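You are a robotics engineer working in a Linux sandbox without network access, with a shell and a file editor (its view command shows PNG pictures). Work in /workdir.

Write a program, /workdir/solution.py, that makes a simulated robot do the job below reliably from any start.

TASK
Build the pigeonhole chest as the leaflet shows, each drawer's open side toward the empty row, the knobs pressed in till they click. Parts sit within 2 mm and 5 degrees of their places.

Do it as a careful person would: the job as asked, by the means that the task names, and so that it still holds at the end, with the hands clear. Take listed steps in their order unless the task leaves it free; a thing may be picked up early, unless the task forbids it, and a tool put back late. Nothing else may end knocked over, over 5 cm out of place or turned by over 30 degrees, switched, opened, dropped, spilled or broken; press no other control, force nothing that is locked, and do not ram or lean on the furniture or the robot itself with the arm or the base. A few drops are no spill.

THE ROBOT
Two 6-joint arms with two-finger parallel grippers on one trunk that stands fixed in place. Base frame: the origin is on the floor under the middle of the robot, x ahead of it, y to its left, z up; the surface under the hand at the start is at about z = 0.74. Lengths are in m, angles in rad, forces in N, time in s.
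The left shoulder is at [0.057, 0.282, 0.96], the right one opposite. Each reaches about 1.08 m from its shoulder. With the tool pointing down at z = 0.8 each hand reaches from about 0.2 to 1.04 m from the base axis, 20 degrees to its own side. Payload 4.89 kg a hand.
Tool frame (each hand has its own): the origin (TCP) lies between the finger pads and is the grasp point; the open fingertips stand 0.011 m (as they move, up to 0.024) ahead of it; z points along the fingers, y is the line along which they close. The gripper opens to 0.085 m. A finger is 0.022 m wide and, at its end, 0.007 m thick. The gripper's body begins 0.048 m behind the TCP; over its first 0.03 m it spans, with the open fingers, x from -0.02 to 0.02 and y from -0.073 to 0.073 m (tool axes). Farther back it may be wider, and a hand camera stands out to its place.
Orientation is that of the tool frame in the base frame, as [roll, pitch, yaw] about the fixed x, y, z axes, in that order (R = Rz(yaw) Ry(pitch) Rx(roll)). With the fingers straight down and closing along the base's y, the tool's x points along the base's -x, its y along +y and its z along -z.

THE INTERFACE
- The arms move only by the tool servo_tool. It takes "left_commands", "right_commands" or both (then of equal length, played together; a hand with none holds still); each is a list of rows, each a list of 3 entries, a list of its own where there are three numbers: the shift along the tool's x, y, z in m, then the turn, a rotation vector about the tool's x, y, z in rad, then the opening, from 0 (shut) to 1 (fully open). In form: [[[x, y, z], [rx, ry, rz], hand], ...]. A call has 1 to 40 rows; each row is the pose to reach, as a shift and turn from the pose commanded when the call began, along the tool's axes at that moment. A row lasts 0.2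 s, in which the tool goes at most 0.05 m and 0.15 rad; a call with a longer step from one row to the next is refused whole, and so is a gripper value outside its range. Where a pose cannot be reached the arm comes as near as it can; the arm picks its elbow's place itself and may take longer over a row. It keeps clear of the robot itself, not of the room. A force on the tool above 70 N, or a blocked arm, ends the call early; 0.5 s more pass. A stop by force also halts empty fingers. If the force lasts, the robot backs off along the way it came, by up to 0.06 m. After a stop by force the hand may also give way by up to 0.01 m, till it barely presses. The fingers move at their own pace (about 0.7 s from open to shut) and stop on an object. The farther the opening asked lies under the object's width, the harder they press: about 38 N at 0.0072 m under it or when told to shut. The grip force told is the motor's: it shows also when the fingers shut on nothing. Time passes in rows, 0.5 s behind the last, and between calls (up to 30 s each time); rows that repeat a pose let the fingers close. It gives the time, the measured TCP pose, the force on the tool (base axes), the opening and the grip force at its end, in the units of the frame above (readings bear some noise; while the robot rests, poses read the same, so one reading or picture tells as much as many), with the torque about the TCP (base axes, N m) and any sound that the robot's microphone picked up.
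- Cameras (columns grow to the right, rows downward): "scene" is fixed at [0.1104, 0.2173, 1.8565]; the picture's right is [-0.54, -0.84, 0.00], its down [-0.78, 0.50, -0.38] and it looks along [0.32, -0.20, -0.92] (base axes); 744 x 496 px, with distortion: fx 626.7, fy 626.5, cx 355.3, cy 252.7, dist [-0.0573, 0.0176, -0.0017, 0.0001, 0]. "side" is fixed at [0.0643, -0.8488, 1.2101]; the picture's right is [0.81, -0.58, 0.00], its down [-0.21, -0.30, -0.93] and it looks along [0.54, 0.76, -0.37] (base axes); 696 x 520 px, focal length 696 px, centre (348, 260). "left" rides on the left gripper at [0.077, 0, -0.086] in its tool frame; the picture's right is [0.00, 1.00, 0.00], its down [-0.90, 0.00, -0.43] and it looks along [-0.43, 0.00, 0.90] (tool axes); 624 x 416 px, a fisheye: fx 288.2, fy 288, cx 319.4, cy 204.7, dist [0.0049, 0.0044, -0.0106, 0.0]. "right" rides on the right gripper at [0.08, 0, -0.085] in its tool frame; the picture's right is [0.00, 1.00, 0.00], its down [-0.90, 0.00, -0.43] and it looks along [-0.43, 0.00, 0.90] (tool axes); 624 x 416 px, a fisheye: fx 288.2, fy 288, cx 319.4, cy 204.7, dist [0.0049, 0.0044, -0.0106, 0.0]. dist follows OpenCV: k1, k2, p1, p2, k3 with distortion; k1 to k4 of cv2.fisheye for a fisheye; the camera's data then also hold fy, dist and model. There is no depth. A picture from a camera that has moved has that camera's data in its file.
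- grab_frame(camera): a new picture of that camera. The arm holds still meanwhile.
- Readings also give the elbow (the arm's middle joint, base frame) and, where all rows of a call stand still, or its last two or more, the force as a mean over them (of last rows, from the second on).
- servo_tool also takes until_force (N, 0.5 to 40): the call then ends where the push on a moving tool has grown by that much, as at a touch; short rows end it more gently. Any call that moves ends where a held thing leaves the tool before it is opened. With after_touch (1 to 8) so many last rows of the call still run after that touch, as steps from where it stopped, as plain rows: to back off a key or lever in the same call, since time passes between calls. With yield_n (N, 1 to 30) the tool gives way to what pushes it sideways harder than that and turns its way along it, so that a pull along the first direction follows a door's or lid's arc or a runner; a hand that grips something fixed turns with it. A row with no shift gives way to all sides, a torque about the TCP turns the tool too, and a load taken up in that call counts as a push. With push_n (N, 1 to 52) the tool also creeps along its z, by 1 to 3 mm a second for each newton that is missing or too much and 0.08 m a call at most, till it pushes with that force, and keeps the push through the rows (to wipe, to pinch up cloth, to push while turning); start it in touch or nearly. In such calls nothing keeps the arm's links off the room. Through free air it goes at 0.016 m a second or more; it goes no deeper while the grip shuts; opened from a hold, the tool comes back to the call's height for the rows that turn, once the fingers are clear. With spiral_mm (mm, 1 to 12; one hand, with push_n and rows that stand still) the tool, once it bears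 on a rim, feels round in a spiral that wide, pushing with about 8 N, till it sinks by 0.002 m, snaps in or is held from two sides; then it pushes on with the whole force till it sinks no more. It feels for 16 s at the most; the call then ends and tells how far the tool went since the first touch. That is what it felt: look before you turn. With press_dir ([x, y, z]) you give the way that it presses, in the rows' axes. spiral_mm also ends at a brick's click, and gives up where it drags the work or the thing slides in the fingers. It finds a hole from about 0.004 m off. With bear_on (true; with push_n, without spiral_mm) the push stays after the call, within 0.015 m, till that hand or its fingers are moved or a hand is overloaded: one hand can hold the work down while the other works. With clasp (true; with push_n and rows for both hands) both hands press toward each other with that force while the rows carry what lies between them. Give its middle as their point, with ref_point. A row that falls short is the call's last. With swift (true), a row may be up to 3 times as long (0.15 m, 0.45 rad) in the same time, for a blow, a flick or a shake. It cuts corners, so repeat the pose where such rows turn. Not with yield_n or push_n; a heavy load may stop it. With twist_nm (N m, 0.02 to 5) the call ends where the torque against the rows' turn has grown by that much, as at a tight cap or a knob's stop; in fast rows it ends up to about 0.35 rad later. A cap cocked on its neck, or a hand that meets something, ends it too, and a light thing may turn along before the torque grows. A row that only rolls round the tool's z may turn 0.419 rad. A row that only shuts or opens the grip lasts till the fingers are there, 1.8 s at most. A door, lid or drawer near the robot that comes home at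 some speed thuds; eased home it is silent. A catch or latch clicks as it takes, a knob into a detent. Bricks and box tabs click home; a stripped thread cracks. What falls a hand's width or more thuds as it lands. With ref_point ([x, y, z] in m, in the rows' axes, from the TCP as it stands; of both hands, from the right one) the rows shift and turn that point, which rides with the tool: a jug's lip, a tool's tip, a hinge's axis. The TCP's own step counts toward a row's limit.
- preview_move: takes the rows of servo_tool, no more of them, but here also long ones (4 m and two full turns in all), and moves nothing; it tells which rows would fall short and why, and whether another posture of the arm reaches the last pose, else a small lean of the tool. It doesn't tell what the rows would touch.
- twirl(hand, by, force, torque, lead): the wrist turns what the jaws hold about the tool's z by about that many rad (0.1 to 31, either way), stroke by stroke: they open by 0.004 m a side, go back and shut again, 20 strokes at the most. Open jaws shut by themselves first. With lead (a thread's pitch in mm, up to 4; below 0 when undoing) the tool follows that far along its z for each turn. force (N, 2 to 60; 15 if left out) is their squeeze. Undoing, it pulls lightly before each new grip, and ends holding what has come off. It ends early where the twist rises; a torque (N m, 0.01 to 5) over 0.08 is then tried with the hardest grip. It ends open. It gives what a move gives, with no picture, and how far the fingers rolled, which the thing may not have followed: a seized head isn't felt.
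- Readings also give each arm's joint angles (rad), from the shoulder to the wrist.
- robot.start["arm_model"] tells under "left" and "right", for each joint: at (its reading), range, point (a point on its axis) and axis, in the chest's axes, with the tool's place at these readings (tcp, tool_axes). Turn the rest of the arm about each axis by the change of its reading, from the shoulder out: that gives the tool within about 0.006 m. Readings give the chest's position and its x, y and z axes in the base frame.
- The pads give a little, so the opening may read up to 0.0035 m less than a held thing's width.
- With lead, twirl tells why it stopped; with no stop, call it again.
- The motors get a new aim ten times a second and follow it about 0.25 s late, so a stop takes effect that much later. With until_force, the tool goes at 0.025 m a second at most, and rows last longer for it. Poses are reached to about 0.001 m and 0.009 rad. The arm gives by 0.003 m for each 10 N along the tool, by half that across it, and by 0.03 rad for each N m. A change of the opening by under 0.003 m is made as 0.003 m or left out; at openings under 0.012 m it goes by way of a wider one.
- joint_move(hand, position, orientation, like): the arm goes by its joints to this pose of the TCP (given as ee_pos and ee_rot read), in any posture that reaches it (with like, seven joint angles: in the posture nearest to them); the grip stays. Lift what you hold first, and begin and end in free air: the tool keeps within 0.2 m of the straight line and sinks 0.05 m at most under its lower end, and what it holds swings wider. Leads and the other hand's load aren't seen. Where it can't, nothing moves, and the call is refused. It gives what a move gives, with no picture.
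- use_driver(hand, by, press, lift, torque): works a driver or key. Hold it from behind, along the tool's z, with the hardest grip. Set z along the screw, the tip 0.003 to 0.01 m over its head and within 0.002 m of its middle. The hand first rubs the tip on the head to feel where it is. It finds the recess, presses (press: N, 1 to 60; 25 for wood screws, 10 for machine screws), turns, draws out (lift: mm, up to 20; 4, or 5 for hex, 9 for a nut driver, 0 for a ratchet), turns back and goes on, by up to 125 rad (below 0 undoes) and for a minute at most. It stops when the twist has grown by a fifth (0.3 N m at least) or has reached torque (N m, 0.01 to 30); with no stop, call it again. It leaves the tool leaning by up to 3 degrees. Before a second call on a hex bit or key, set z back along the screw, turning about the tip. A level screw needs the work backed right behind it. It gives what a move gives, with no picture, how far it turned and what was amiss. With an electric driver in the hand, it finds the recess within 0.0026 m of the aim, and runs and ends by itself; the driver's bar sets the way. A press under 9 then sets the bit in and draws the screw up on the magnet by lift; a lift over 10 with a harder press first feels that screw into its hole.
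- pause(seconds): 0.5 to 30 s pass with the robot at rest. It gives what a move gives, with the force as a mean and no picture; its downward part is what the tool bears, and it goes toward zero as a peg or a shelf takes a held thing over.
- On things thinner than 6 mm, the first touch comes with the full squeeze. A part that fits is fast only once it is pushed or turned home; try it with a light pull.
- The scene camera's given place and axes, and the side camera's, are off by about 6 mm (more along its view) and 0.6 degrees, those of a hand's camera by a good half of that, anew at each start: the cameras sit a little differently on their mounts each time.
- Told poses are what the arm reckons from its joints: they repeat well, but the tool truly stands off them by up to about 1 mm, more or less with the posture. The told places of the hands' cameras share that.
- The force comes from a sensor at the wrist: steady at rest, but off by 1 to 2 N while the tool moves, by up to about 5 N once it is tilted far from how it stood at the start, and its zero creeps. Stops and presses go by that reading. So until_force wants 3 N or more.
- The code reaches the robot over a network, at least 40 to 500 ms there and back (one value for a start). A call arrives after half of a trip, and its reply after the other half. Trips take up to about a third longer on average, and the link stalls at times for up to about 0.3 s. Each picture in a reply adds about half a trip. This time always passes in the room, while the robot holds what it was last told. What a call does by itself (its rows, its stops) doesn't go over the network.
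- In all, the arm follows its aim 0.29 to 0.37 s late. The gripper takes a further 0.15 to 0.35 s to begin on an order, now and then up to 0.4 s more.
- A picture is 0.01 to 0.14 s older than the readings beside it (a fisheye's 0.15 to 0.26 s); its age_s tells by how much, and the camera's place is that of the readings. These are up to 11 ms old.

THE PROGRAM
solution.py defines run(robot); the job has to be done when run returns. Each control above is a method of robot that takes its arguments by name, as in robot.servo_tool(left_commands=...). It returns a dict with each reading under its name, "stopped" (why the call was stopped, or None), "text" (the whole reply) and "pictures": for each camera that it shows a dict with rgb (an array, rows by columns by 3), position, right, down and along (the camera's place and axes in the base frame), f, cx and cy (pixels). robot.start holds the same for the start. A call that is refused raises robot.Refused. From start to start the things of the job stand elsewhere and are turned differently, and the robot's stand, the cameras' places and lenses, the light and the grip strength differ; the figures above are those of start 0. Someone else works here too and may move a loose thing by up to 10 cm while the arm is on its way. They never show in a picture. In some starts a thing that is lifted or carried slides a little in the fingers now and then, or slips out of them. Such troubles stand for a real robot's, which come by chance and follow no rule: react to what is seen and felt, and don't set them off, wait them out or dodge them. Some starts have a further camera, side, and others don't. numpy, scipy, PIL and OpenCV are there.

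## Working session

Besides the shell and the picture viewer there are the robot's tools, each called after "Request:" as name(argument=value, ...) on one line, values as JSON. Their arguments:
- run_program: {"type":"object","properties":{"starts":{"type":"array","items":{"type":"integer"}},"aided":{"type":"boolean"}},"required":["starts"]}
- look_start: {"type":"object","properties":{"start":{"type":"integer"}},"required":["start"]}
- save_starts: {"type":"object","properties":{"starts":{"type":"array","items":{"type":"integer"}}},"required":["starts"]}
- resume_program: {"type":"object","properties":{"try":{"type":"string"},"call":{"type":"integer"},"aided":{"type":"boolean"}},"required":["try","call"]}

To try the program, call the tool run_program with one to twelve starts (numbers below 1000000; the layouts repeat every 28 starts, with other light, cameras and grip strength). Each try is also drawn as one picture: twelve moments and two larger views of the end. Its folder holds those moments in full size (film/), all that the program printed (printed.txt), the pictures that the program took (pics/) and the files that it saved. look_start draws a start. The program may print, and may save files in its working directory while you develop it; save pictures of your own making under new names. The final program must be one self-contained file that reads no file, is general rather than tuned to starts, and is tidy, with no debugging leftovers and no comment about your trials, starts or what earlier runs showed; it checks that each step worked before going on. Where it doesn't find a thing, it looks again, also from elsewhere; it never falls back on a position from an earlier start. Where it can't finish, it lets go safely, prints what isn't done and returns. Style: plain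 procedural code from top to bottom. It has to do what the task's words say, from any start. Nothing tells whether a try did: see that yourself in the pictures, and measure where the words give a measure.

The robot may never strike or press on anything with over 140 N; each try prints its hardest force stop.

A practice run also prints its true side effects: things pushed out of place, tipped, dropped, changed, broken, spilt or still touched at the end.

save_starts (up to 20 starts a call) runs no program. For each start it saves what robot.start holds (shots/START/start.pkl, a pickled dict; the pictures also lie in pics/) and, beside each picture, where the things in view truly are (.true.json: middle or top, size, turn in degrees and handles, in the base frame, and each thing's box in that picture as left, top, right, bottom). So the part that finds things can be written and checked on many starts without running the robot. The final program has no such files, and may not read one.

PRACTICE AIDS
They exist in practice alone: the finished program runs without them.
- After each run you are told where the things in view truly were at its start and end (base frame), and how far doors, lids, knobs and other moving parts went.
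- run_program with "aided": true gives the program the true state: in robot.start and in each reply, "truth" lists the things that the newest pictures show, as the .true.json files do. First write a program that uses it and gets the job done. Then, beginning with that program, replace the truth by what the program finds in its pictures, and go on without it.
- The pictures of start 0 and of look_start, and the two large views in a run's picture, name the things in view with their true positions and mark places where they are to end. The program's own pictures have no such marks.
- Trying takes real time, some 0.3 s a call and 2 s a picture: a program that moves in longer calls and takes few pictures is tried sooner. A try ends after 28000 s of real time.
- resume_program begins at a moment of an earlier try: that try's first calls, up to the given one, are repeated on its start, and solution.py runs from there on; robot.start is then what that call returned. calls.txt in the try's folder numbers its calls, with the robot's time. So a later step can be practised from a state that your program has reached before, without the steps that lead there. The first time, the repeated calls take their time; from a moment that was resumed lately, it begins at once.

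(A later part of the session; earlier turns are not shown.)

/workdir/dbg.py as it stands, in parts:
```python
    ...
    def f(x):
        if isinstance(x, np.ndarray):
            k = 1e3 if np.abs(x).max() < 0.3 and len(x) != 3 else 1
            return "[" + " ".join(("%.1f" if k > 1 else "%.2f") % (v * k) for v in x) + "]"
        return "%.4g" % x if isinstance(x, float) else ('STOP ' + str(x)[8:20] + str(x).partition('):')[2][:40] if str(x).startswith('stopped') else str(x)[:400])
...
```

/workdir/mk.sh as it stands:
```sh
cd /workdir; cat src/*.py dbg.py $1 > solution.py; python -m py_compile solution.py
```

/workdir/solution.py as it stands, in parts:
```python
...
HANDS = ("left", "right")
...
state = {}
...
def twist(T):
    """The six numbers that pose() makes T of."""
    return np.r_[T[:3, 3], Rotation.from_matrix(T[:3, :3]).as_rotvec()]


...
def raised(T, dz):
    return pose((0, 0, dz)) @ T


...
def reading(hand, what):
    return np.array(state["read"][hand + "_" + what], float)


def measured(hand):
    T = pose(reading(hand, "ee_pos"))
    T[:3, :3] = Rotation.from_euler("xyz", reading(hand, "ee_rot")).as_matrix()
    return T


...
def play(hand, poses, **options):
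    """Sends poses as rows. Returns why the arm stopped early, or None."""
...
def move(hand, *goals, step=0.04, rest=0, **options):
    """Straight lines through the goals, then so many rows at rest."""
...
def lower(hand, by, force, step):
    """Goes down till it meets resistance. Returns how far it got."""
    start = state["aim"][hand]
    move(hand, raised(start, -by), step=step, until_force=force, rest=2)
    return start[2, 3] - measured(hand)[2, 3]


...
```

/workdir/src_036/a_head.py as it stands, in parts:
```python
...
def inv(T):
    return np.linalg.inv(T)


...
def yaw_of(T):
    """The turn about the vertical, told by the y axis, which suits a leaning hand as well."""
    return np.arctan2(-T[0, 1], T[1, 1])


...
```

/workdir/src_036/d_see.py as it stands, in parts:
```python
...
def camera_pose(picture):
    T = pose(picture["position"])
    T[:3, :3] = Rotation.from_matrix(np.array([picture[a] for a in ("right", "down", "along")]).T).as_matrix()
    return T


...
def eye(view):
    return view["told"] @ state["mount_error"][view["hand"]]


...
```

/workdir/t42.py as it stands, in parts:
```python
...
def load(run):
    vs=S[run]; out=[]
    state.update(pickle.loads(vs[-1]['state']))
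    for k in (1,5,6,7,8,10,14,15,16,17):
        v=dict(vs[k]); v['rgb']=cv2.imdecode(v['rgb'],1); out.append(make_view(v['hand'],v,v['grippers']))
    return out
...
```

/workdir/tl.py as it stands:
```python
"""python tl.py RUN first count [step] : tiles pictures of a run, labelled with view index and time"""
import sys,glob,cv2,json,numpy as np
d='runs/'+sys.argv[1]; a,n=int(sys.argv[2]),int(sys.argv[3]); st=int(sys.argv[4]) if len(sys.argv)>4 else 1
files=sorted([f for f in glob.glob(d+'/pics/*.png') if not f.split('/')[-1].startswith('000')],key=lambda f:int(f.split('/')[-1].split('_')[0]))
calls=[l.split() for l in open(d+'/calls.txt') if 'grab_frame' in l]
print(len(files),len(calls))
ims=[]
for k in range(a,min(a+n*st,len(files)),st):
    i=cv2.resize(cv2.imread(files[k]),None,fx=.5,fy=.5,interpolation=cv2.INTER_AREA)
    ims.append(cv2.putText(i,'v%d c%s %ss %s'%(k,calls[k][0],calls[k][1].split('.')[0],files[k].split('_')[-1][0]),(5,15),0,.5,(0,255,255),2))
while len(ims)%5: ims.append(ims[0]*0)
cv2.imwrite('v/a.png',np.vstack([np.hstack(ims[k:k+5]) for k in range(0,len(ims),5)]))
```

View /workdir/v/a.png

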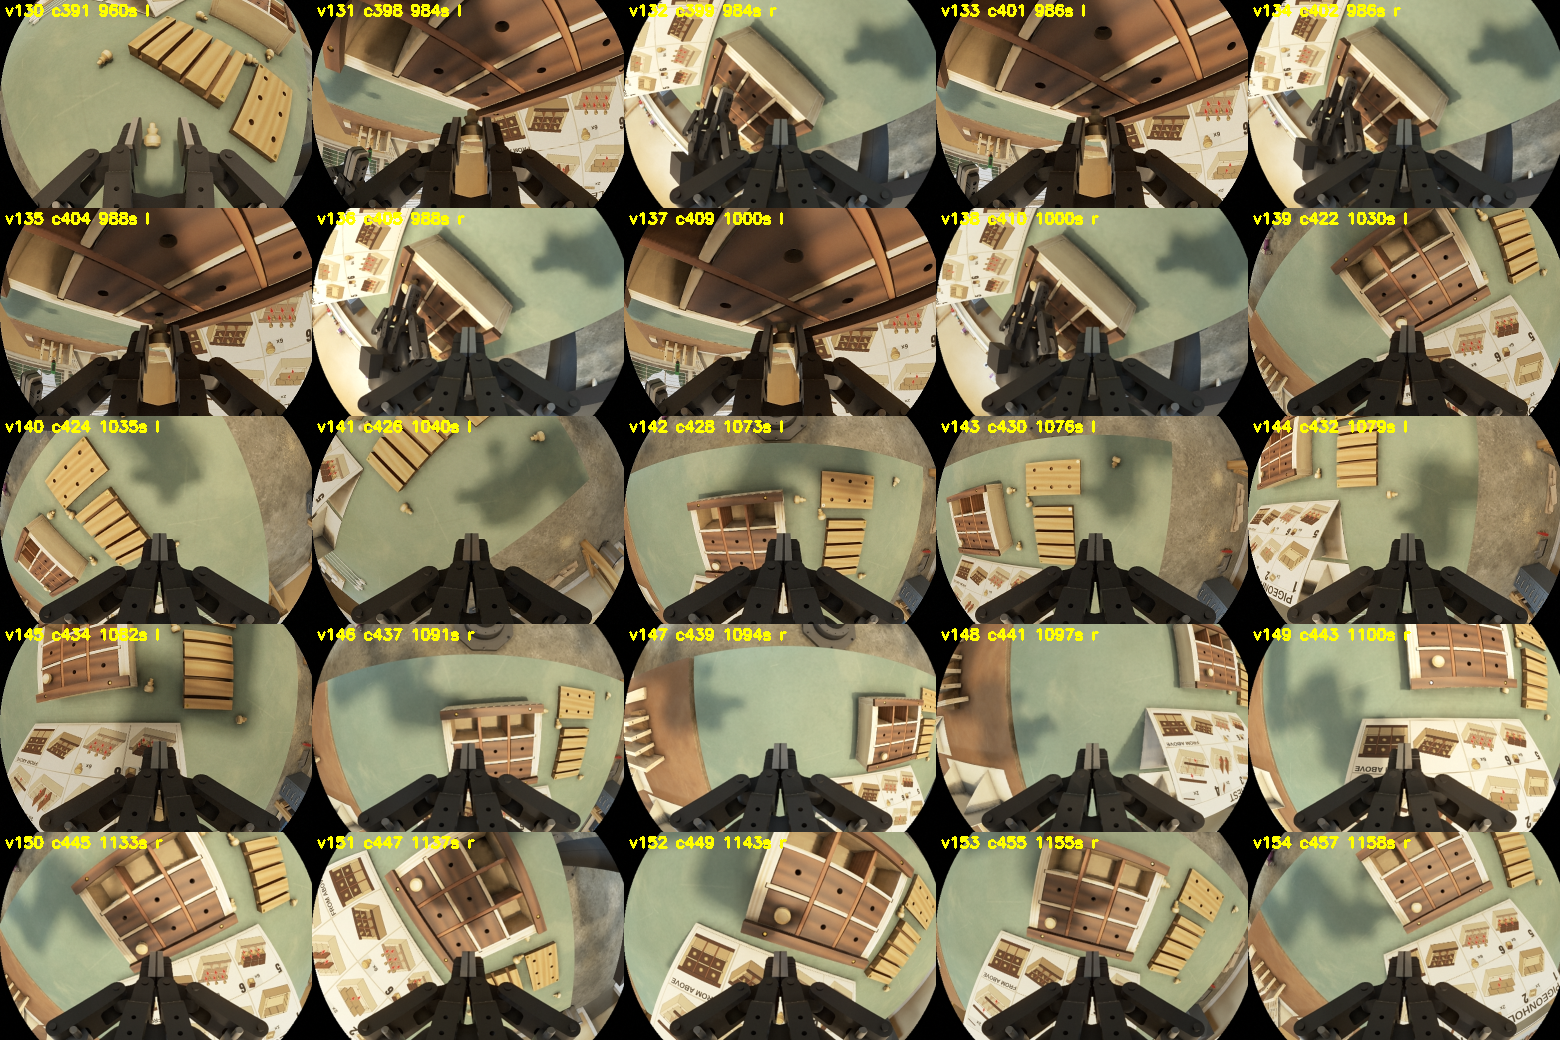

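```bash
cd /workdir && sed -n '405,423p' runs/038_start188/calls.txt | tr '\n' ';'; echo; grep -h -B3 -A1 PRESSED runs/035_start170/log.txt | tail -22; cat runs/038_start188/pics/$(ls runs/038_start188/pics | sort -n | grep json | sed -n '142p')
```

```text
405 988.1 s grab_frame;406 989.6 s servo_tool;407 998.3 s servo_tool;408 1000.5 s servo_tool;409 1000.6 s grab_frame;410 1000.7 s grab_frame;411 1002.3 s servo_tool;412 1004.0 s servo_tool;413 1005.7 s servo_tool;414 1012.4 s servo_tool;415 1014.8 s servo_tool;416 1020.9 s servo_tool;417 1023.2 s servo_tool;418 1025.0 s servo_tool;419 1026.5 s servo_tool;420 1027.9 s servo_tool;421 1030.0 s servo_tool;422 1030.1 s grab_frame;423 1035.7 s servo_tool;
1331 v142 SOUND ['heard: snap']
1334 v142 pushed [-3.40 1.70 24.50] -1.563
1337 v142 PRESSED knob 25 -1.063  snap
1338 v142 relocate knob left [0.40 0.42 0.75 0.00 0.00 -0.16] [0.01 0.00 0.02 -2.22 2.22 0.00] [0.39 0.51 0.75 -0.00 -0.00 -2.62]
--
1429 v151 down knob 1.558 [-0.20 0.00 1.90]
1449 v151 SOUND ['heard: snap']
1451 v151 pushed [-4.40 2.50 24.80] -1.363
1454 v151 PRESSED knob 25 -0.963  snap
1456 v151 relocate knob left [0.34 0.32 0.75 -0.11 0.25 0.70] [0.01 0.00 0.02 -0.99 -2.68 -0.15] [0.39 0.51 0.75 0.00 0.00 3.14]
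--
1548 v160 down knob 2.154 [-0.60 -0.30 1.90]
1568 v160 SOUND ['heard: snap']
1570 v160 pushed [-2.90 2.00 24.70] -1.463
1573 v160 PRESSED knob 25 -1.163  snap
1575 v160 relocate knob left [0.47 0.34 0.75 0.00 -0.00 1.30] [0.01 0.00 0.02 1.90 2.51 -0.00] [0.48 0.51 0.75 -0.00 -0.00 -2.09]
--
1669 v169 down knob 1.615 [-0.30 -0.70 1.40]
1689 v169 SOUND ['heard: snap']
1691 v169 pushed [-2.50 1.80 23.20] -1.463
1694 v169 PRESSED knob 25 -1.063  snap
1696 v169 DONE
{"position": [0.6217, -0.0275, 0.8596], "right": [0.691, 0.7223, 0.0283], "down": [0.2829, -0.3062, 0.9089], "along": [0.6652, -0.6201, -0.416], "f": 288.2, "cx": 319.4, "cy": 204.7, "fy": 288.0, "dist": [0.0049, 0.0044, -0.0106, 0.0], "model": "fisheye", "age_s": 0.174}
```

```bash
cd /workdir && cp solution.py final_036.py && cat > _r.py <<'EOF'

def run(robot):
    state.update(robot=robot, read=robot.start, heard="")
    print(robot.start["text"][:300])
    state["aim"] = {hand: measured(hand) for hand in HANDS}
    state["grip"] = {hand: 0.0 for hand in HANDS}
    hand = "left"
    T = raised(state["aim"][hand], -0.045)
    def say(what):
        print(what, np.round(1000 * (measured(hand)[:3, 3] - T[:3, 3]), 2), reading(hand, "wrist_force"), reading(hand, "grip_width"), state["read"]["stopped"], state["heard"], "|", state["read"]["text"][:330].replace("\n", " / "))
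    print(twist(T))
    lower(hand, state["aim"][hand][2, 3] - T[2, 3] + 0.008, 5, 0.002); say("lower")
    robot.grab_frame(camera="left")
    play(hand, [state["aim"][hand]] * 8, push_n=25); say("push")
    robot.grab_frame(camera="left")
    move(hand, raised(T, 0.008), step=0.004); say("up")
    lower(hand, 0.016, 5, 0.002); say("lower")
    robot.grab_frame(camera="left")
EOF
sh mk.sh _r.py; python tl.py 038_start192 20 25
```

```text
208 208
```

View /workdir/v/a.png

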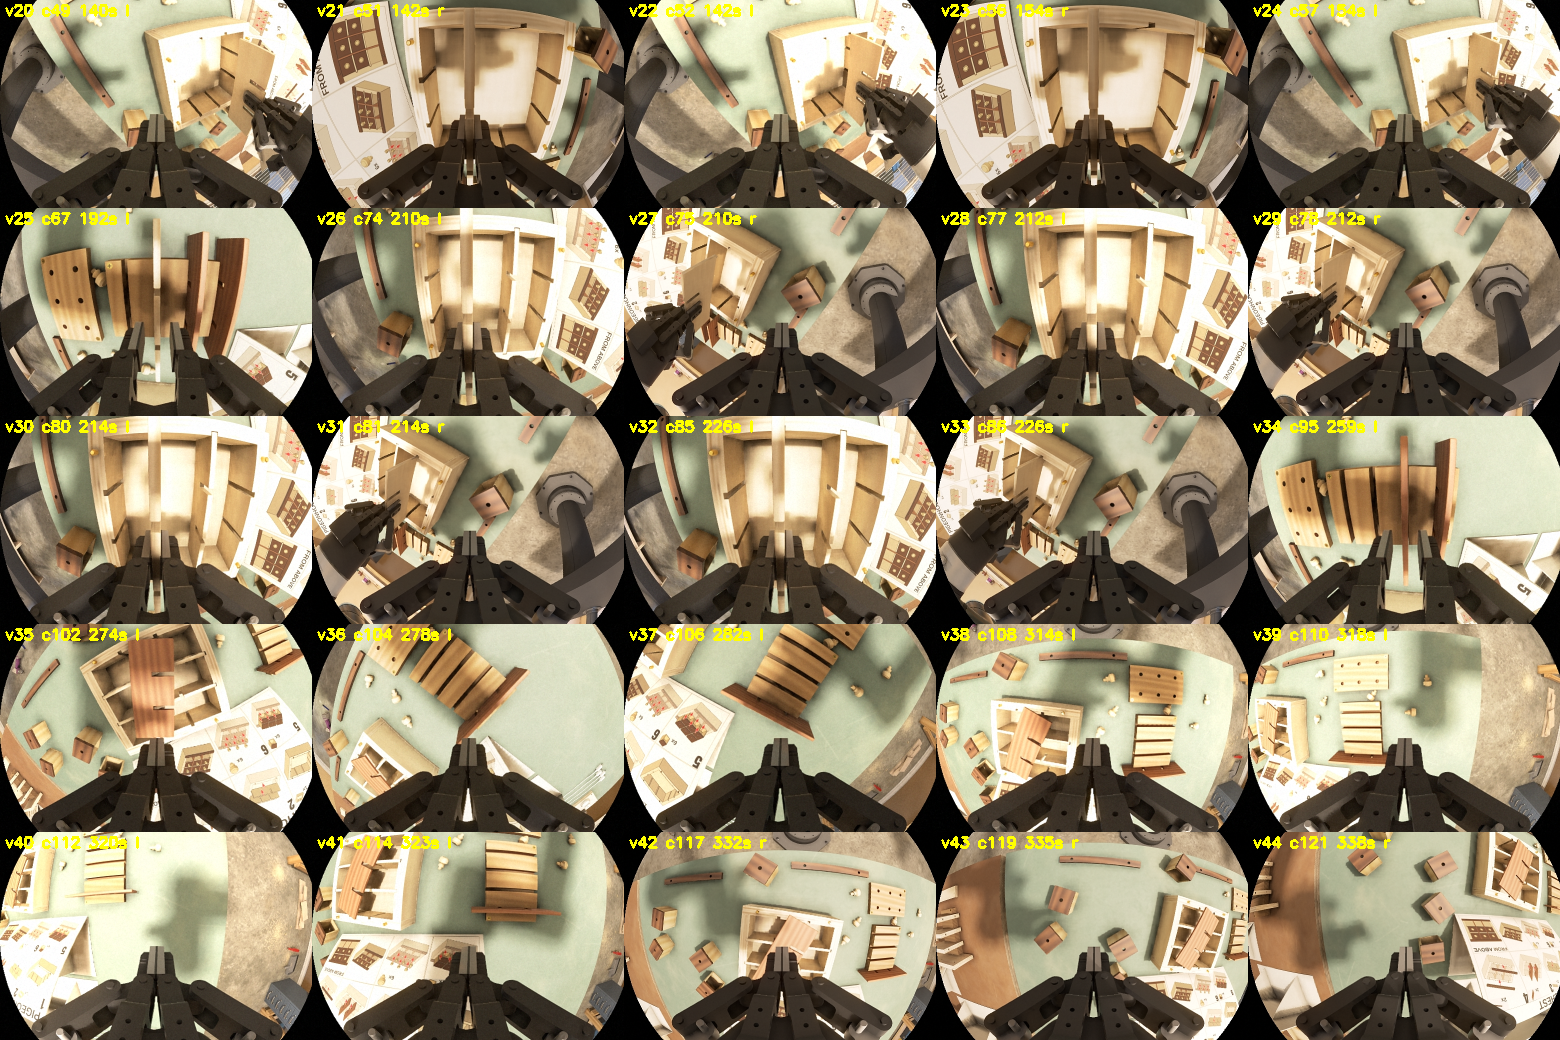

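Request:
resume_program(try="runs/038_start188", call=415)

```text
start 188: the program ran to its end; ended at 1026 s after 7 calls; force stops 0; side effects: pigeon knob1 is still touched; picture: runs/039_start188/film.png
truly, at the start (base frame, m): pigeonhole case middle [0.66, -0.055, 0.782], turned -89.0 degrees; slotted shelf middle [0.66, 0.22, 0.781], turned -90.0 degrees; slotted shelf middle [0.7, 0.22, 0.781], turned -90.0 degrees; slotted upright middle [0.74, 0.22, 0.781], turned -90.0 degrees; slotted upright middle [0.78, 0.22, 0.781], turned -90.0 degrees; small drawer middle [0.666, -0.318, 0.775], turned -14.0 degrees; small drawer middle [0.796, -0.227, 0.775], turned -84.0 degrees; small drawer middle [0.56, -0.247, 0.775], turned 73.0 degrees; small drawer middle [0.824, -0.454, 0.775], turned 153.0 degrees; small drawer middle [0.879, -0.34, 0.775], turned 53.0 degrees; small drawer middle [0.668, -0.418, 0.775], turned 42.0 degrees; edge strip middle [0.504, -0.018, 0.745], turned -104.0 degrees; edge strip middle [0.518, -0.415, 0.745], turned -64.0 degrees; maple knob middle [0.829, 0.313, 0.75], turned 94.0 degrees; maple knob middle [0.686, 0.36, 0.75], turned -52.0 degrees; maple knob middle [0.586, 0.093, 0.75], turned 89.0 degrees
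truly, at the end (base frame, m): pigeonhole case middle [0.659, -0.055, 0.782], turned -89.0 degrees; slotted shelf middle [0.687, -0.054, 0.781], turned -89.0 degrees; slotted shelf middle [0.631, -0.055, 0.781], turned -89.0 degrees; slotted upright middle [0.66, -0.085, 0.781], turned 1.0 degrees; slotted upright middle [0.659, -0.024, 0.781], turned 1.0 degrees; small drawer middle [0.66, -0.055, 0.781], turned -89.0 degrees; small drawer middle [0.717, -0.115, 0.781], turned -89.0 degrees; small drawer middle [0.714, 0.008, 0.781], turned -90.0 degrees; small drawer middle [0.66, -0.116, 0.781], turned -89.0 degrees; small drawer middle [0.659, 0.008, 0.781], turned -89.0 degrees; small drawer middle [0.716, -0.054, 0.781], turned -89.0 degrees; edge strip middle [0.57, -0.057, 0.821], turned -89.0 degrees; edge strip middle [0.75, -0.053, 0.821], turned 91.0 degrees; maple knob middle [0.829, 0.313, 0.75], turned 94.0 degrees; maple knob middle [0.717, -0.115, 0.823], turned 137.0 degrees; maple knob middle [0.586, 0.093, 0.75], turned 89.0 degrees
time_s: 1014.8
left_ee_pos: [0.6997, -0.121, 0.9069]
left_ee_rot: [-3.134, 0.0, 2.595]
left_wrist_force: [-2.4, -1.4, 2.0]
left_mean force: [-2.48, -1.02, 1.81]
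left_torque: [0.18, -0.33, 0.04]
left_grip_width: 0.0
left_gripper_force: 28.9
left_joint angles: [0.539, 0.929, 0.0, 0.812, 1.74, 1.564, -
[ 0.6997     -0.121       0.8619     -0.84737871 -3.02300348  0.01147636]
lower [ 0.3 -0.3 -1.8] [-2.4 -2.   2.6] 0.0 stopped in row 27 (left hand): the force on the tool changed by as much as was asked; the commanded pose now lies on the row's line, as far along as the tool got  | time_s: 1020.9 / left_ee_pos: [0.7, -0.1213, 0.8601] / left_ee_rot: [-3.134, 0.002, 2.595] / left_wrist_force: [-2.4, -2.0, 2.6] / left_torque: [0.19, -0.27, -0.01] / left_grip_width: 0.0 / left_gripper_force: 28.0 / left_joint angles: [0.539, 0.96, 0.0, 0.874, 1.836, 1.564, -0.007] / left_elbow: [0.3547, 0.2351, 1.204] / right_ee_pos: [0.4188, -
push [-0.7 -3.  -6.3] [-6.1 -5.7 24.3] 0.0 None  snap | time_s: 1023.3 / left_ee_pos: [0.699, -0.124, 0.8556] / left_ee_rot: [-3.133, 0.019, 2.592] / left_wrist_force: [-6.1, -5.7, 24.3] / left_mean force: [-5.16, -4.67, 19.05] / left_torque: [0.09, -0.35, -0.05] / left_grip_width: 0.0 / left_gripper_force: 28.7 / left_joint angles: [0.541, 0.958, 0.0, 0.895, 1.871, 1.562, -0.007] / left_elbow: [0.353
up [-0.1  0.3 -4. ] [-4.7 -7.5  3.6] 0.0 None  snap | time_s: 1024.9 / left_ee_pos: [0.6996, -0.1207, 0.8579] / left_ee_rot: [-3.129, -0.016, 2.599] / left_wrist_force: [-4.7, -7.5, 3.6] / left_torque: [0.11, -0.45, -0.06] / left_grip_width: 0.0 / left_gripper_force: 28.8 / left_joint angles: [0.538, 0.97, 0.0, 0.855, 1.808, 1.559, -0.005] / left_elbow: [0.3579, 0.2343, 1.2002] / right_ee_pos: [0.41
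lower [-0.1  0.3 -3.9] [-3.8 -4.6  2.4] 0.0 stopped in row 3 (left hand): the force on the tool changed by as much as was asked; the commanded pose now lies on the row's line, as far along as the tool got  snap | time_s: 1026.1 / left_ee_pos: [0.6996, -0.1207, 0.858] / left_ee_rot: [-3.129, -0.016, 2.597] / left_wrist_force: [-3.8, -4.6, 2.4] / left_torque: [0.13, -0.41, -0.03] / left_grip_width: 0.0 / left_gripper_force: 28.8 / left_joint angles: [0.538, 0.97, 0.0, 0.857, 1.812, 1.559, -0.007] / left_elbow: [0.3579, 0.2349, 1.2] / right_ee_pos: [0.4188,
```

```bash
cd /workdir && cat > _r.py <<'EOF'

def run(robot):
    print(robot.start["text"])
    r = robot.pause(seconds=1); print(r["text"][:260])
    r = robot.servo_tool(left_commands=[[[0,0,-0.04],[0,0,0],0]]*4); print(r["text"][:260])
EOF
sh mk.sh _r.py; cat > t45.py <<'EOF'
from lib import *
import json
d='runs/038_start188/pics/'
files=sorted([f for f in glob.glob(d+'*.json') if not f.split('/')[-1].startswith('000')],key=lambda f:int(f.split('/')[-1].split('_')[0]))
c0=json.load(open(d+'000_left.json'))
print(c0)
for k in range(130,141):
    c=json.load(open(files[k])); C=camera_pose(c)
    M=np.eye(4); M[:3,3]=(0.077,0,-0.086); M[:3,:3]=Rotation.from_matrix(np.array([[0,1,0],[-.9,0,-.43],[-.43,0,.9]]).T).as_matrix()
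    T=C@inv(M); print(k,files[k][-14:],np.round(T[:3,3],4),np.round(T[:3,2],3),round(yaw_of(T),3))
EOF
python t45.py
```

```text
{'position': [0.5203, 0.1221, 1.1664], 'right': [-0.0026, 1.0, -0.0012], 'down': [0.9033, 0.0028, 0.4289], 'along': [0.4289, 0.0001, -0.9033], 'f': 288.2, 'cx': 319.4, 'cy': 204.7, 'fy': 288.0, 'dist': [0.0049, 0.0044, -0.0106, 0.0], 'model': 'fisheye', 'age_s': 0.179}
130 /437_left.json [0.6665 0.3704 0.813 ] [ 0.459 -0.612 -0.644] 2.222
131 /445_left.json [ 0.6912 -0.1105  0.8689] [ 0.453 -0.455 -0.767] -0.78
132 446_right.json [ 0.6144 -0.2119  0.9033] [ 0.159  0.478 -0.864] 2.239
133 /448_left.json [ 0.7047 -0.106   0.8528] [ 0.457 -0.421 -0.783] -0.773
134 449_right.json [ 0.6143 -0.2121  0.9033] [ 0.159  0.478 -0.864] 2.239
135 /451_left.json [ 0.7052 -0.1065  0.8525] [ 0.478 -0.428 -0.767] -0.763
136 452_right.json [ 0.6143 -0.212   0.9033] [ 0.159  0.478 -0.864] 2.239
137 /456_left.json [ 0.7046 -0.1061  0.843 ] [ 0.478 -0.427 -0.767] -0.763
138 457_right.json [ 0.6143 -0.212   0.9033] [ 0.159  0.478 -0.864] 2.239
139 /469_left.json [ 0.6851 -0.0682  0.97  ] [-0.001  0.003 -1.   ] -0.495
140 /472_left.json [0.6989 0.3551 0.9456] [ 0.004  0.005 -1.   ] -0.566
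```

Request:
resume_program(try="runs/038_start188", call=415)

```text
start 188: the program ran to its end; ended at 1018 s after 2 calls; force stops 0; side effects: none; picture: runs/040_start188/film.png
truly, at the start (base frame, m): pigeonhole case middle [0.66, -0.055, 0.782], turned -89.0 degrees; slotted shelf middle [0.66, 0.22, 0.781], turned -90.0 degrees; slotted shelf middle [0.7, 0.22, 0.781], turned -90.0 degrees; slotted upright middle [0.74, 0.22, 0.781], turned -90.0 degrees; slotted upright middle [0.78, 0.22, 0.781], turned -90.0 degrees; small drawer middle [0.666, -0.318, 0.775], turned -14.0 degrees; small drawer middle [0.796, -0.227, 0.775], turned -84.0 degrees; small drawer middle [0.56, -0.247, 0.775], turned 73.0 degrees; small drawer middle [0.824, -0.454, 0.775], turned 153.0 degrees; small drawer middle [0.879, -0.34, 0.775], turned 53.0 degrees; small drawer middle [0.668, -0.418, 0.775], turned 42.0 degrees; edge strip middle [0.504, -0.018, 0.745], turned -104.0 degrees; edge strip middle [0.518, -0.415, 0.745], turned -64.0 degrees; maple knob middle [0.829, 0.313, 0.75], turned 94.0 degrees; maple knob middle [0.686, 0.36, 0.75], turned -52.0 degrees; maple knob middle [0.586, 0.093, 0.75], turned 89.0 degrees
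truly, at the end (base frame, m): pigeonhole case middle [0.659, -0.056, 0.782], turned -89.0 degrees; slotted shelf middle [0.687, -0.056, 0.781], turned -89.0 degrees; slotted shelf middle [0.631, -0.056, 0.781], turned -89.0 degrees; slotted upright middle [0.66, -0.087, 0.781], turned 1.0 degrees; slotted upright middle [0.659, -0.025, 0.781], turned 1.0 degrees; small drawer middle [0.66, -0.056, 0.781], turned -89.0 degrees; small drawer middle [0.716, -0.117, 0.781], turned -89.0 degrees; small drawer middle [0.714, 0.007, 0.781], turned -90.0 degrees; small drawer middle [0.659, -0.117, 0.781], turned -89.0 degrees; small drawer middle [0.659, 0.007, 0.781], turned -89.0 degrees; small drawer middle [0.716, -0.055, 0.781], turned -89.0 degrees; edge strip middle [0.57, -0.057, 0.821], turned -89.0 degrees; edge strip middle [0.75, -0.054, 0.821], turned 91.0 degrees; maple knob middle [0.829, 0.313, 0.75], turned 94.0 degrees; maple knob middle [0.716, -0.117, 0.824], turned 138.0 degrees; maple knob middle [0.586, 0.093, 0.75], turned 89.0 degrees
time_s: 1014.8
left_ee_pos: [0.6997, -0.121, 0.9069]
left_ee_rot: [-3.134, 0.0, 2.595]
left_wrist_force: [-2.4, -1.4, 2.0]
left_mean force: [-2.48, -1.02, 1.81]
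left_torque: [0.18, -0.33, 0.04]
left_grip_width: 0.0
left_gripper_force: 28.9
left_joint angles: [0.539, 0.929, 0.0, 0.812, 1.74, 1.564, -0.007]
left_elbow: [0.3481, 0.239, 1.215]
right_ee_pos: [0.419, -0.5686, 1.0807]
right_ee_rot: [3.14, 0.007, 2.845]
right_wrist_force: [-0.5, 0.2, 0.3]
right_mean force: [-0.22, 0.25, -0.05]
right_torque: [0.0, -0.11, 0.01]
right_grip_width: 0.0
right_gripper_force: 26.7
right_joint angles: [-0.747, -0.302, 0.0, 1.984, 1.688, 1.567, -0.45]
right_elbow: [-0.0281, -0.3288, 1.3659]
left joints allow a turn about the tool's z of: [2.967, -2.967]
chest position: [-0.0002, -0.0002, 0.9599]
chest axes: [[1.0, 0.0, -0.0001], [0.0, 1.0, 0.0], [0.0001, 0.0, 1.0]]
time_s: 1016.4
left_ee_pos: [0.6996, -0.1209, 0.9069]
left_ee_rot: [-3.134, 0.002, 2.595]
left_wrist_force: [-2.5, -1.7, 2.5]
left_mean force: [-2.52, -1.45, 2.33]
left_torque: [0.23, -0.35, 0.04]
left_grip_width: 0.0
left_gripper_force: 28.0
left_joint angles
time_s: 1017.9
left_ee_pos: [0.6992, -0.121, 0.9463]
left_ee_rot: [-3.134, 0.002, 2.595]
left_wrist_force: [-1.9, -0.9, 1.8]
left_mean force: [-1.87, -0.73, 2.4]
left_torque: [0.11, -0.25, 0.0]
left_grip_width: 0.0
left_gripper_force: 28.8
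left_joint angles: [
```

```bash
cd /workdir && python - <<'EOF'
for r in ('038_start190','038_start195'):
    L=[l.split() for l in open(f'runs/{r}/calls.txt')]
    g=[l for l in L if 'grab_frame' in l]
    print(r,len(g),' '.join('%d:%s'%(k,l[1].split('.')[0]) for k,l in enumerate(g) if 115<k<230))
EOF
```

```text
038_start190 366 116:982 117:990 118:1011 119:1011 120:1014 121:1014 122:1028 123:1028 124:1054 125:1058 126:1062 127:1065 128:1075 129:1078 130:1082 131:1085 132:1108 133:1132 134:1133 135:1136 136:1136 137:1149 138:1150 139:1188 140:1193 141:1199 142:1204 143:1237 144:1241 145:1244 146:1248 147:1257 148:1261 149:1265 150:1268 151:1301 152:1307 153:1317 154:1323 155:1329 156:1334 157:1347 158:1374 159:1382 160:1407 161:1407 162:1410 163:1410 164:1412 165:1413 166:1426 167:1427 168:1468 169:1494 170:1501 171:1523 172:1524 173:1526 174:1527 175:1529 176:1530 177:1543 178:1544 179:1583 180:1608 181:1617 182:1641 183:1641 184:1644 185:1644 186:1658 187:1658 188:1697 189:1706 190:1738 191:1744 192:1768 193:1768 194:1771 195:1771 196:1774 197:1774 198:1788 199:1788 200:1826 201:1846 202:1850 203:1854 204:1857 205:1866 206:1870 207:1874 208:1877 209:1911 210:1916 211:1926 212:1932 213:1938 214:1943 215:1954 216:1976 217:1980 218:1983 219:1987 220:1996 221:2000 222:2003 223:2007 224:2041 225:2046 226:2057 227:2062 228:2069 229:2074
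038_start195 227 116:974 117:977 118:980 119:983 120:1002 121:1017 122:1023 123:1027 124:1062 125:1085 126:1085 127:1088 128:1088 129:1101 130:1101 131:1135 132:1157 133:1157 134:1159 135:1159 136:1162 137:1162 138:1175 139:1175 140:1222 141:1250 142:1257 143:1277 144:1277 145:1279 146:1280 147:1293 148:1293 149:1338 150:1369 151:1378 152:1402 153:1402 154:1404 155:1404 156:1406 157:1406 158:1419 159:1419 160:1456 161:1468 162:1490 163:1497 164:1518 165:1519 166:1521 167:1521 168:1523 169:1524 170:1536 171:1537 172:1566 173:1572 174:1576 175:1609 176:1615 177:1620 178:1655 179:1662 180:1666 181:1699 182:1703 183:1706 184:1709 185:1718 186:1722 187:1725 188:1728 189:1768 190:1773 191:1778 192:1811 193:1816 194:1821 195:1826 196:1852 197:1858 198:1862 199:1894 200:1898 201:1901 202:1904 203:1913 204:1917 205:1920 206:1923 207:1963 208:1969 209:1974 210:2010 211:2018 212:2022 213:2056 214:2062 215:2066 216:2100 217:2103 218:2106 219:2110 220:2118 221:2122 222:2125 223:2128 224:2168 225:2175 226:2180
```

View /workdir/runs/038_start195/film.png

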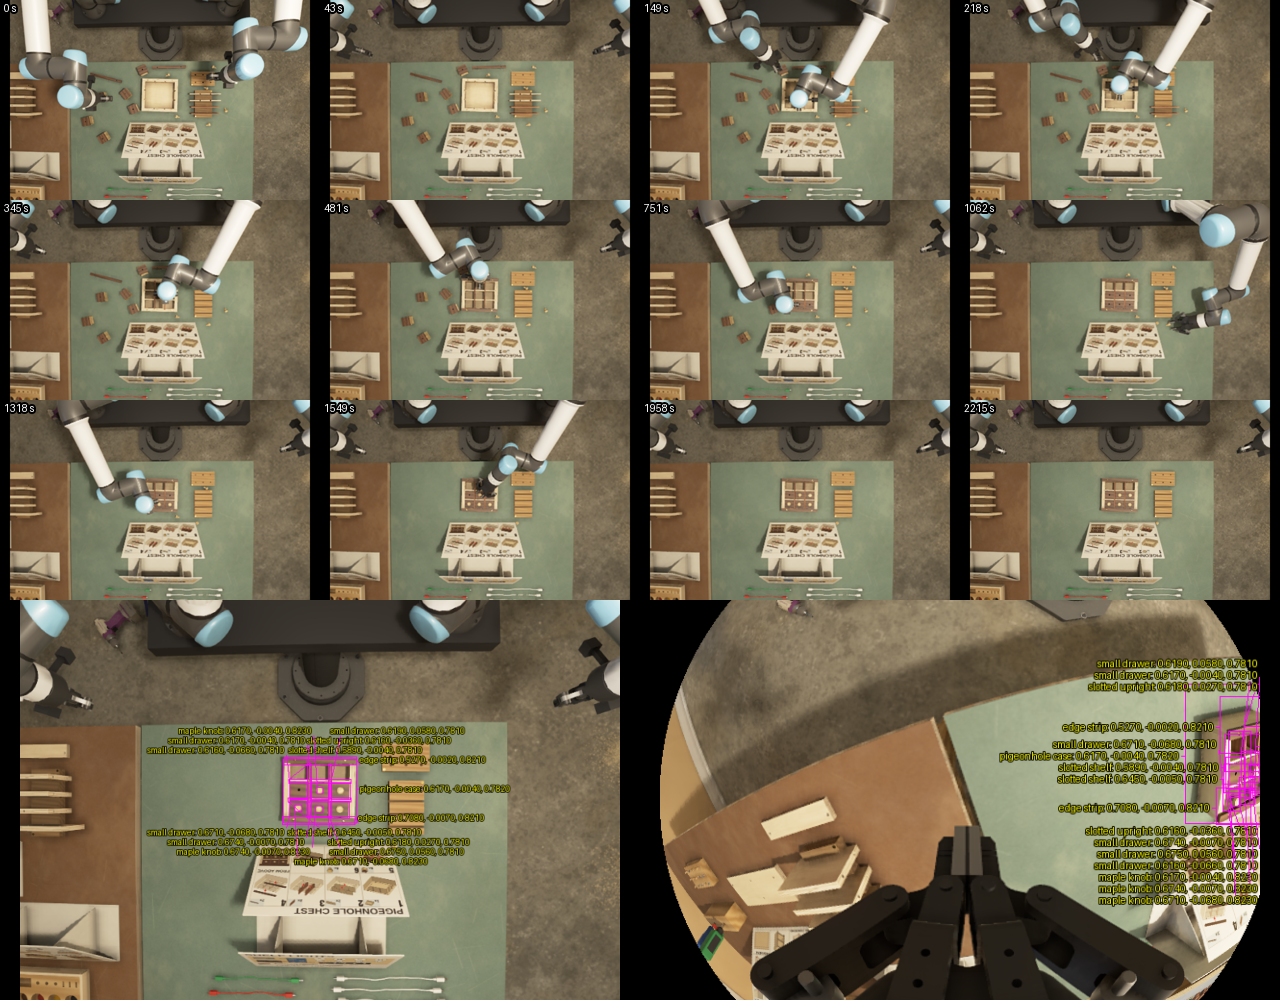

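```bash
cd /workdir && python tl.py 038_start195 172 10 && cp v/a.png v/b.png && python tl.py 038_start190 126 20 && python - <<'EOF'
import cv2,numpy as np
cv2.imwrite('v/a.png',np.vstack([cv2.imread('v/b.png'),cv2.imread('v/a.png')]))
EOF
```

```text
227 227
366 366
```

View /workdir/v/a.png

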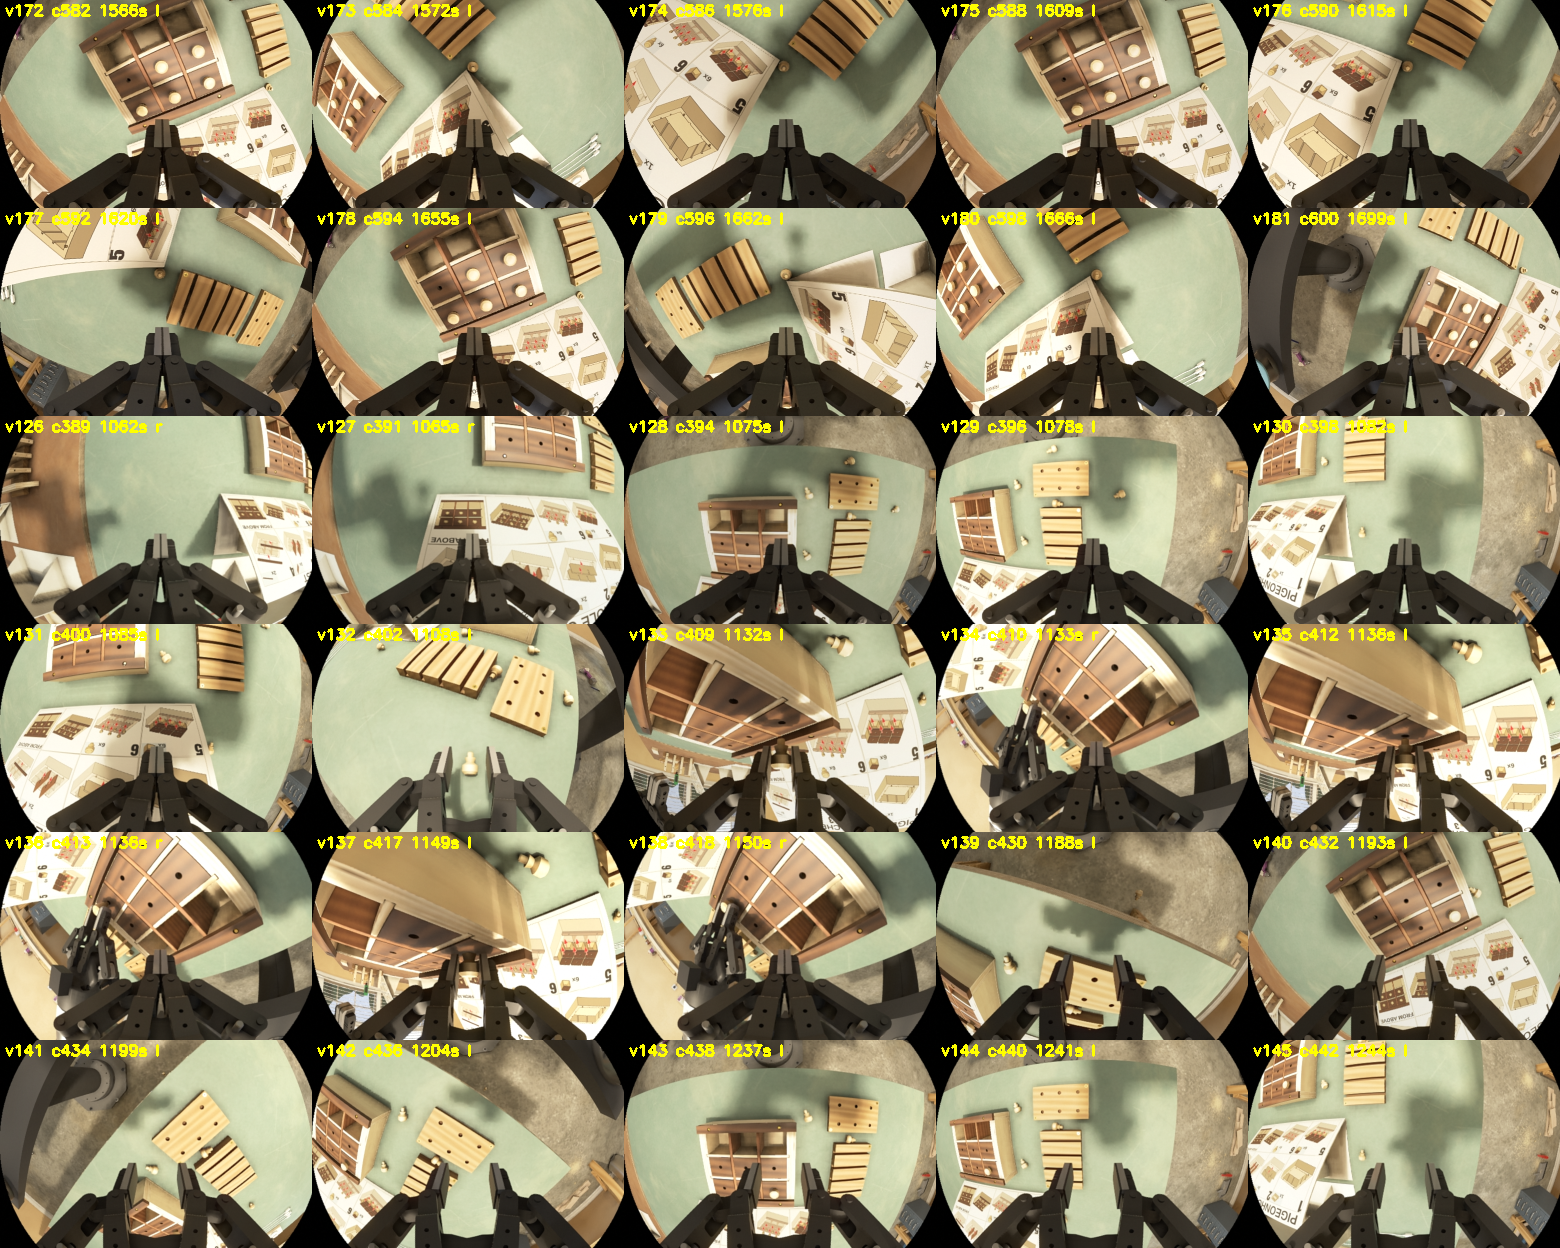

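```bash
cd /workdir && sed -n '402,431p' runs/038_start190/calls.txt | tr '\n' ';' | sed 's/servo_tool/s/g; s/grab_frame/G/g'; ls runs/038_start190/film; cat > _r.py <<'EOF'

def run(robot):
    print(robot.start["text"][:200], [l for l in robot.start["text"].split("\n") if "heard" in l])
    robot.grab_frame(camera="scene")
EOF
sh mk.sh _r.py
```

```text
402 1108.5 s G;403 1111.1 s s;404 1113.8 s s;405 1115.7 s s;406 1117.4 s s;407 1125.5 s s;408 1132.5 s s;409 1132.8 s G;410 1133.2 s G;411 1135.7 s s;412 1136.0 s G;413 1136.4 s G;414 1138.0 s s;415 1146.8 s s;416 1149.4 s s;417 1149.6 s G;418 1150.1 s G;419 1152.3 s s;420 1154.2 s s;421 1156.0 s s;422 1163.0 s s;423 1165.8 s s;424 1171.7 s s;425 1174.2 s s;426 1175.7 s s;427 1177.1 s s;428 1178.6 s s;429 1188.6 s s;430 1188.9 s G;431 1193.1 s s;00_0s.png
01_52s.png
02_167s.png
03_266s.png
04_431s.png
05_679s.png
06_1043s.png
07_1307s.png
08_1622s.png
09_2041s.png
10_2731s.png
11_3288s.png
```

Request:
resume_program(try="runs/038_start190", call=428)

```text
start 190: the program ran to its end; ended at 1179 s after 1 calls; force stops 0; side effects: none; picture: runs/041_start190/film.png
truly, at the start (base frame, m): pigeonhole case middle [0.575, 0.0, 0.782], turned -90.0 degrees; slotted shelf middle [0.56, 0.27, 0.781], turned -90.0 degrees; slotted shelf middle [0.6, 0.27, 0.781], turned -90.0 degrees; slotted upright middle [0.64, 0.27, 0.781], turned -90.0 degrees; slotted upright middle [0.68, 0.27, 0.781], turned -90.0 degrees; small drawer middle [0.538, -0.191, 0.775], turned -31.0 degrees; small drawer middle [0.804, -0.357, 0.775], turned 143.0 degrees; small drawer middle [0.629, -0.411, 0.775], turned 63.0 degrees; small drawer middle [0.626, -0.189, 0.775], turned -92.0 degrees; small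 drawer middle [0.696, -0.3, 0.775], turned 175.0 degrees; small drawer middle [0.594, -0.314, 0.775], turned -2.0 degrees; edge strip middle [0.429, -0.207, 0.745], turned 103.0 degrees; edge strip middle [0.539, -0.465, 0.745], turned 85.0 degrees; maple knob middle [0.844, 0.254, 0.75], turned 173.0 degrees; maple knob middle [0.466, 0.14, 0.75], turned -157.0 degrees; maple knob middle [0.38, 0.247, 0.75], turned -68.0 degrees
truly, at the end (base frame, m): pigeonhole case middle [0.575, -0.001, 0.782], turned -90.0 degrees; slotted shelf middle [0.603, 0.0, 0.781], turned -90.0 degrees; slotted shelf middle [0.547, -0.001, 0.781], turned -90.0 degrees; slotted upright middle [0.575, 0.03, 0.781], turned 0.0 degrees; slotted upright middle [0.575, -0.031, 0.781], turned 0.0 degrees; small drawer middle [0.632, -0.062, 0.781], turned -90.0 degrees; small drawer middle [0.574, 0.062, 0.781], turned -90.0 degrees; small drawer middle [0.631, 0.062, 0.781], turned -90.0 degrees; small drawer middle [0.631, 0.0, 0.781], turned -90.0 degrees; small drawer middle [0.575, -0.063, 0.781], turned -90.0 degrees; small drawer middle [0.575, -0.001, 0.781], turned -90.0 degrees; edge strip middle [0.485, -0.001, 0.821], turned 91.0 degrees; edge strip middle [0.666, -0.001, 0.821], turned -90.0 degrees; maple knob middle [0.844, 0.254, 0.75], turned 173.0 degrees; maple knob middle [0.466, 0.14, 0.75], turned -157.0 degrees; maple knob middle [0.38, 0.247, 0.75], turned -68.0 degrees
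time_s: 1178.6
left_ee_pos: [0.6301, 0.0606, 0.8736]
left_ee_rot: [-3.138, -0.005, 2.78]
left_wrist_force: [-0.8, 0.7, -1.3]
left_torque: [-0.11, -0.1, -0.04]
left_grip_width: 0.0
left_gripper_force:  []
```

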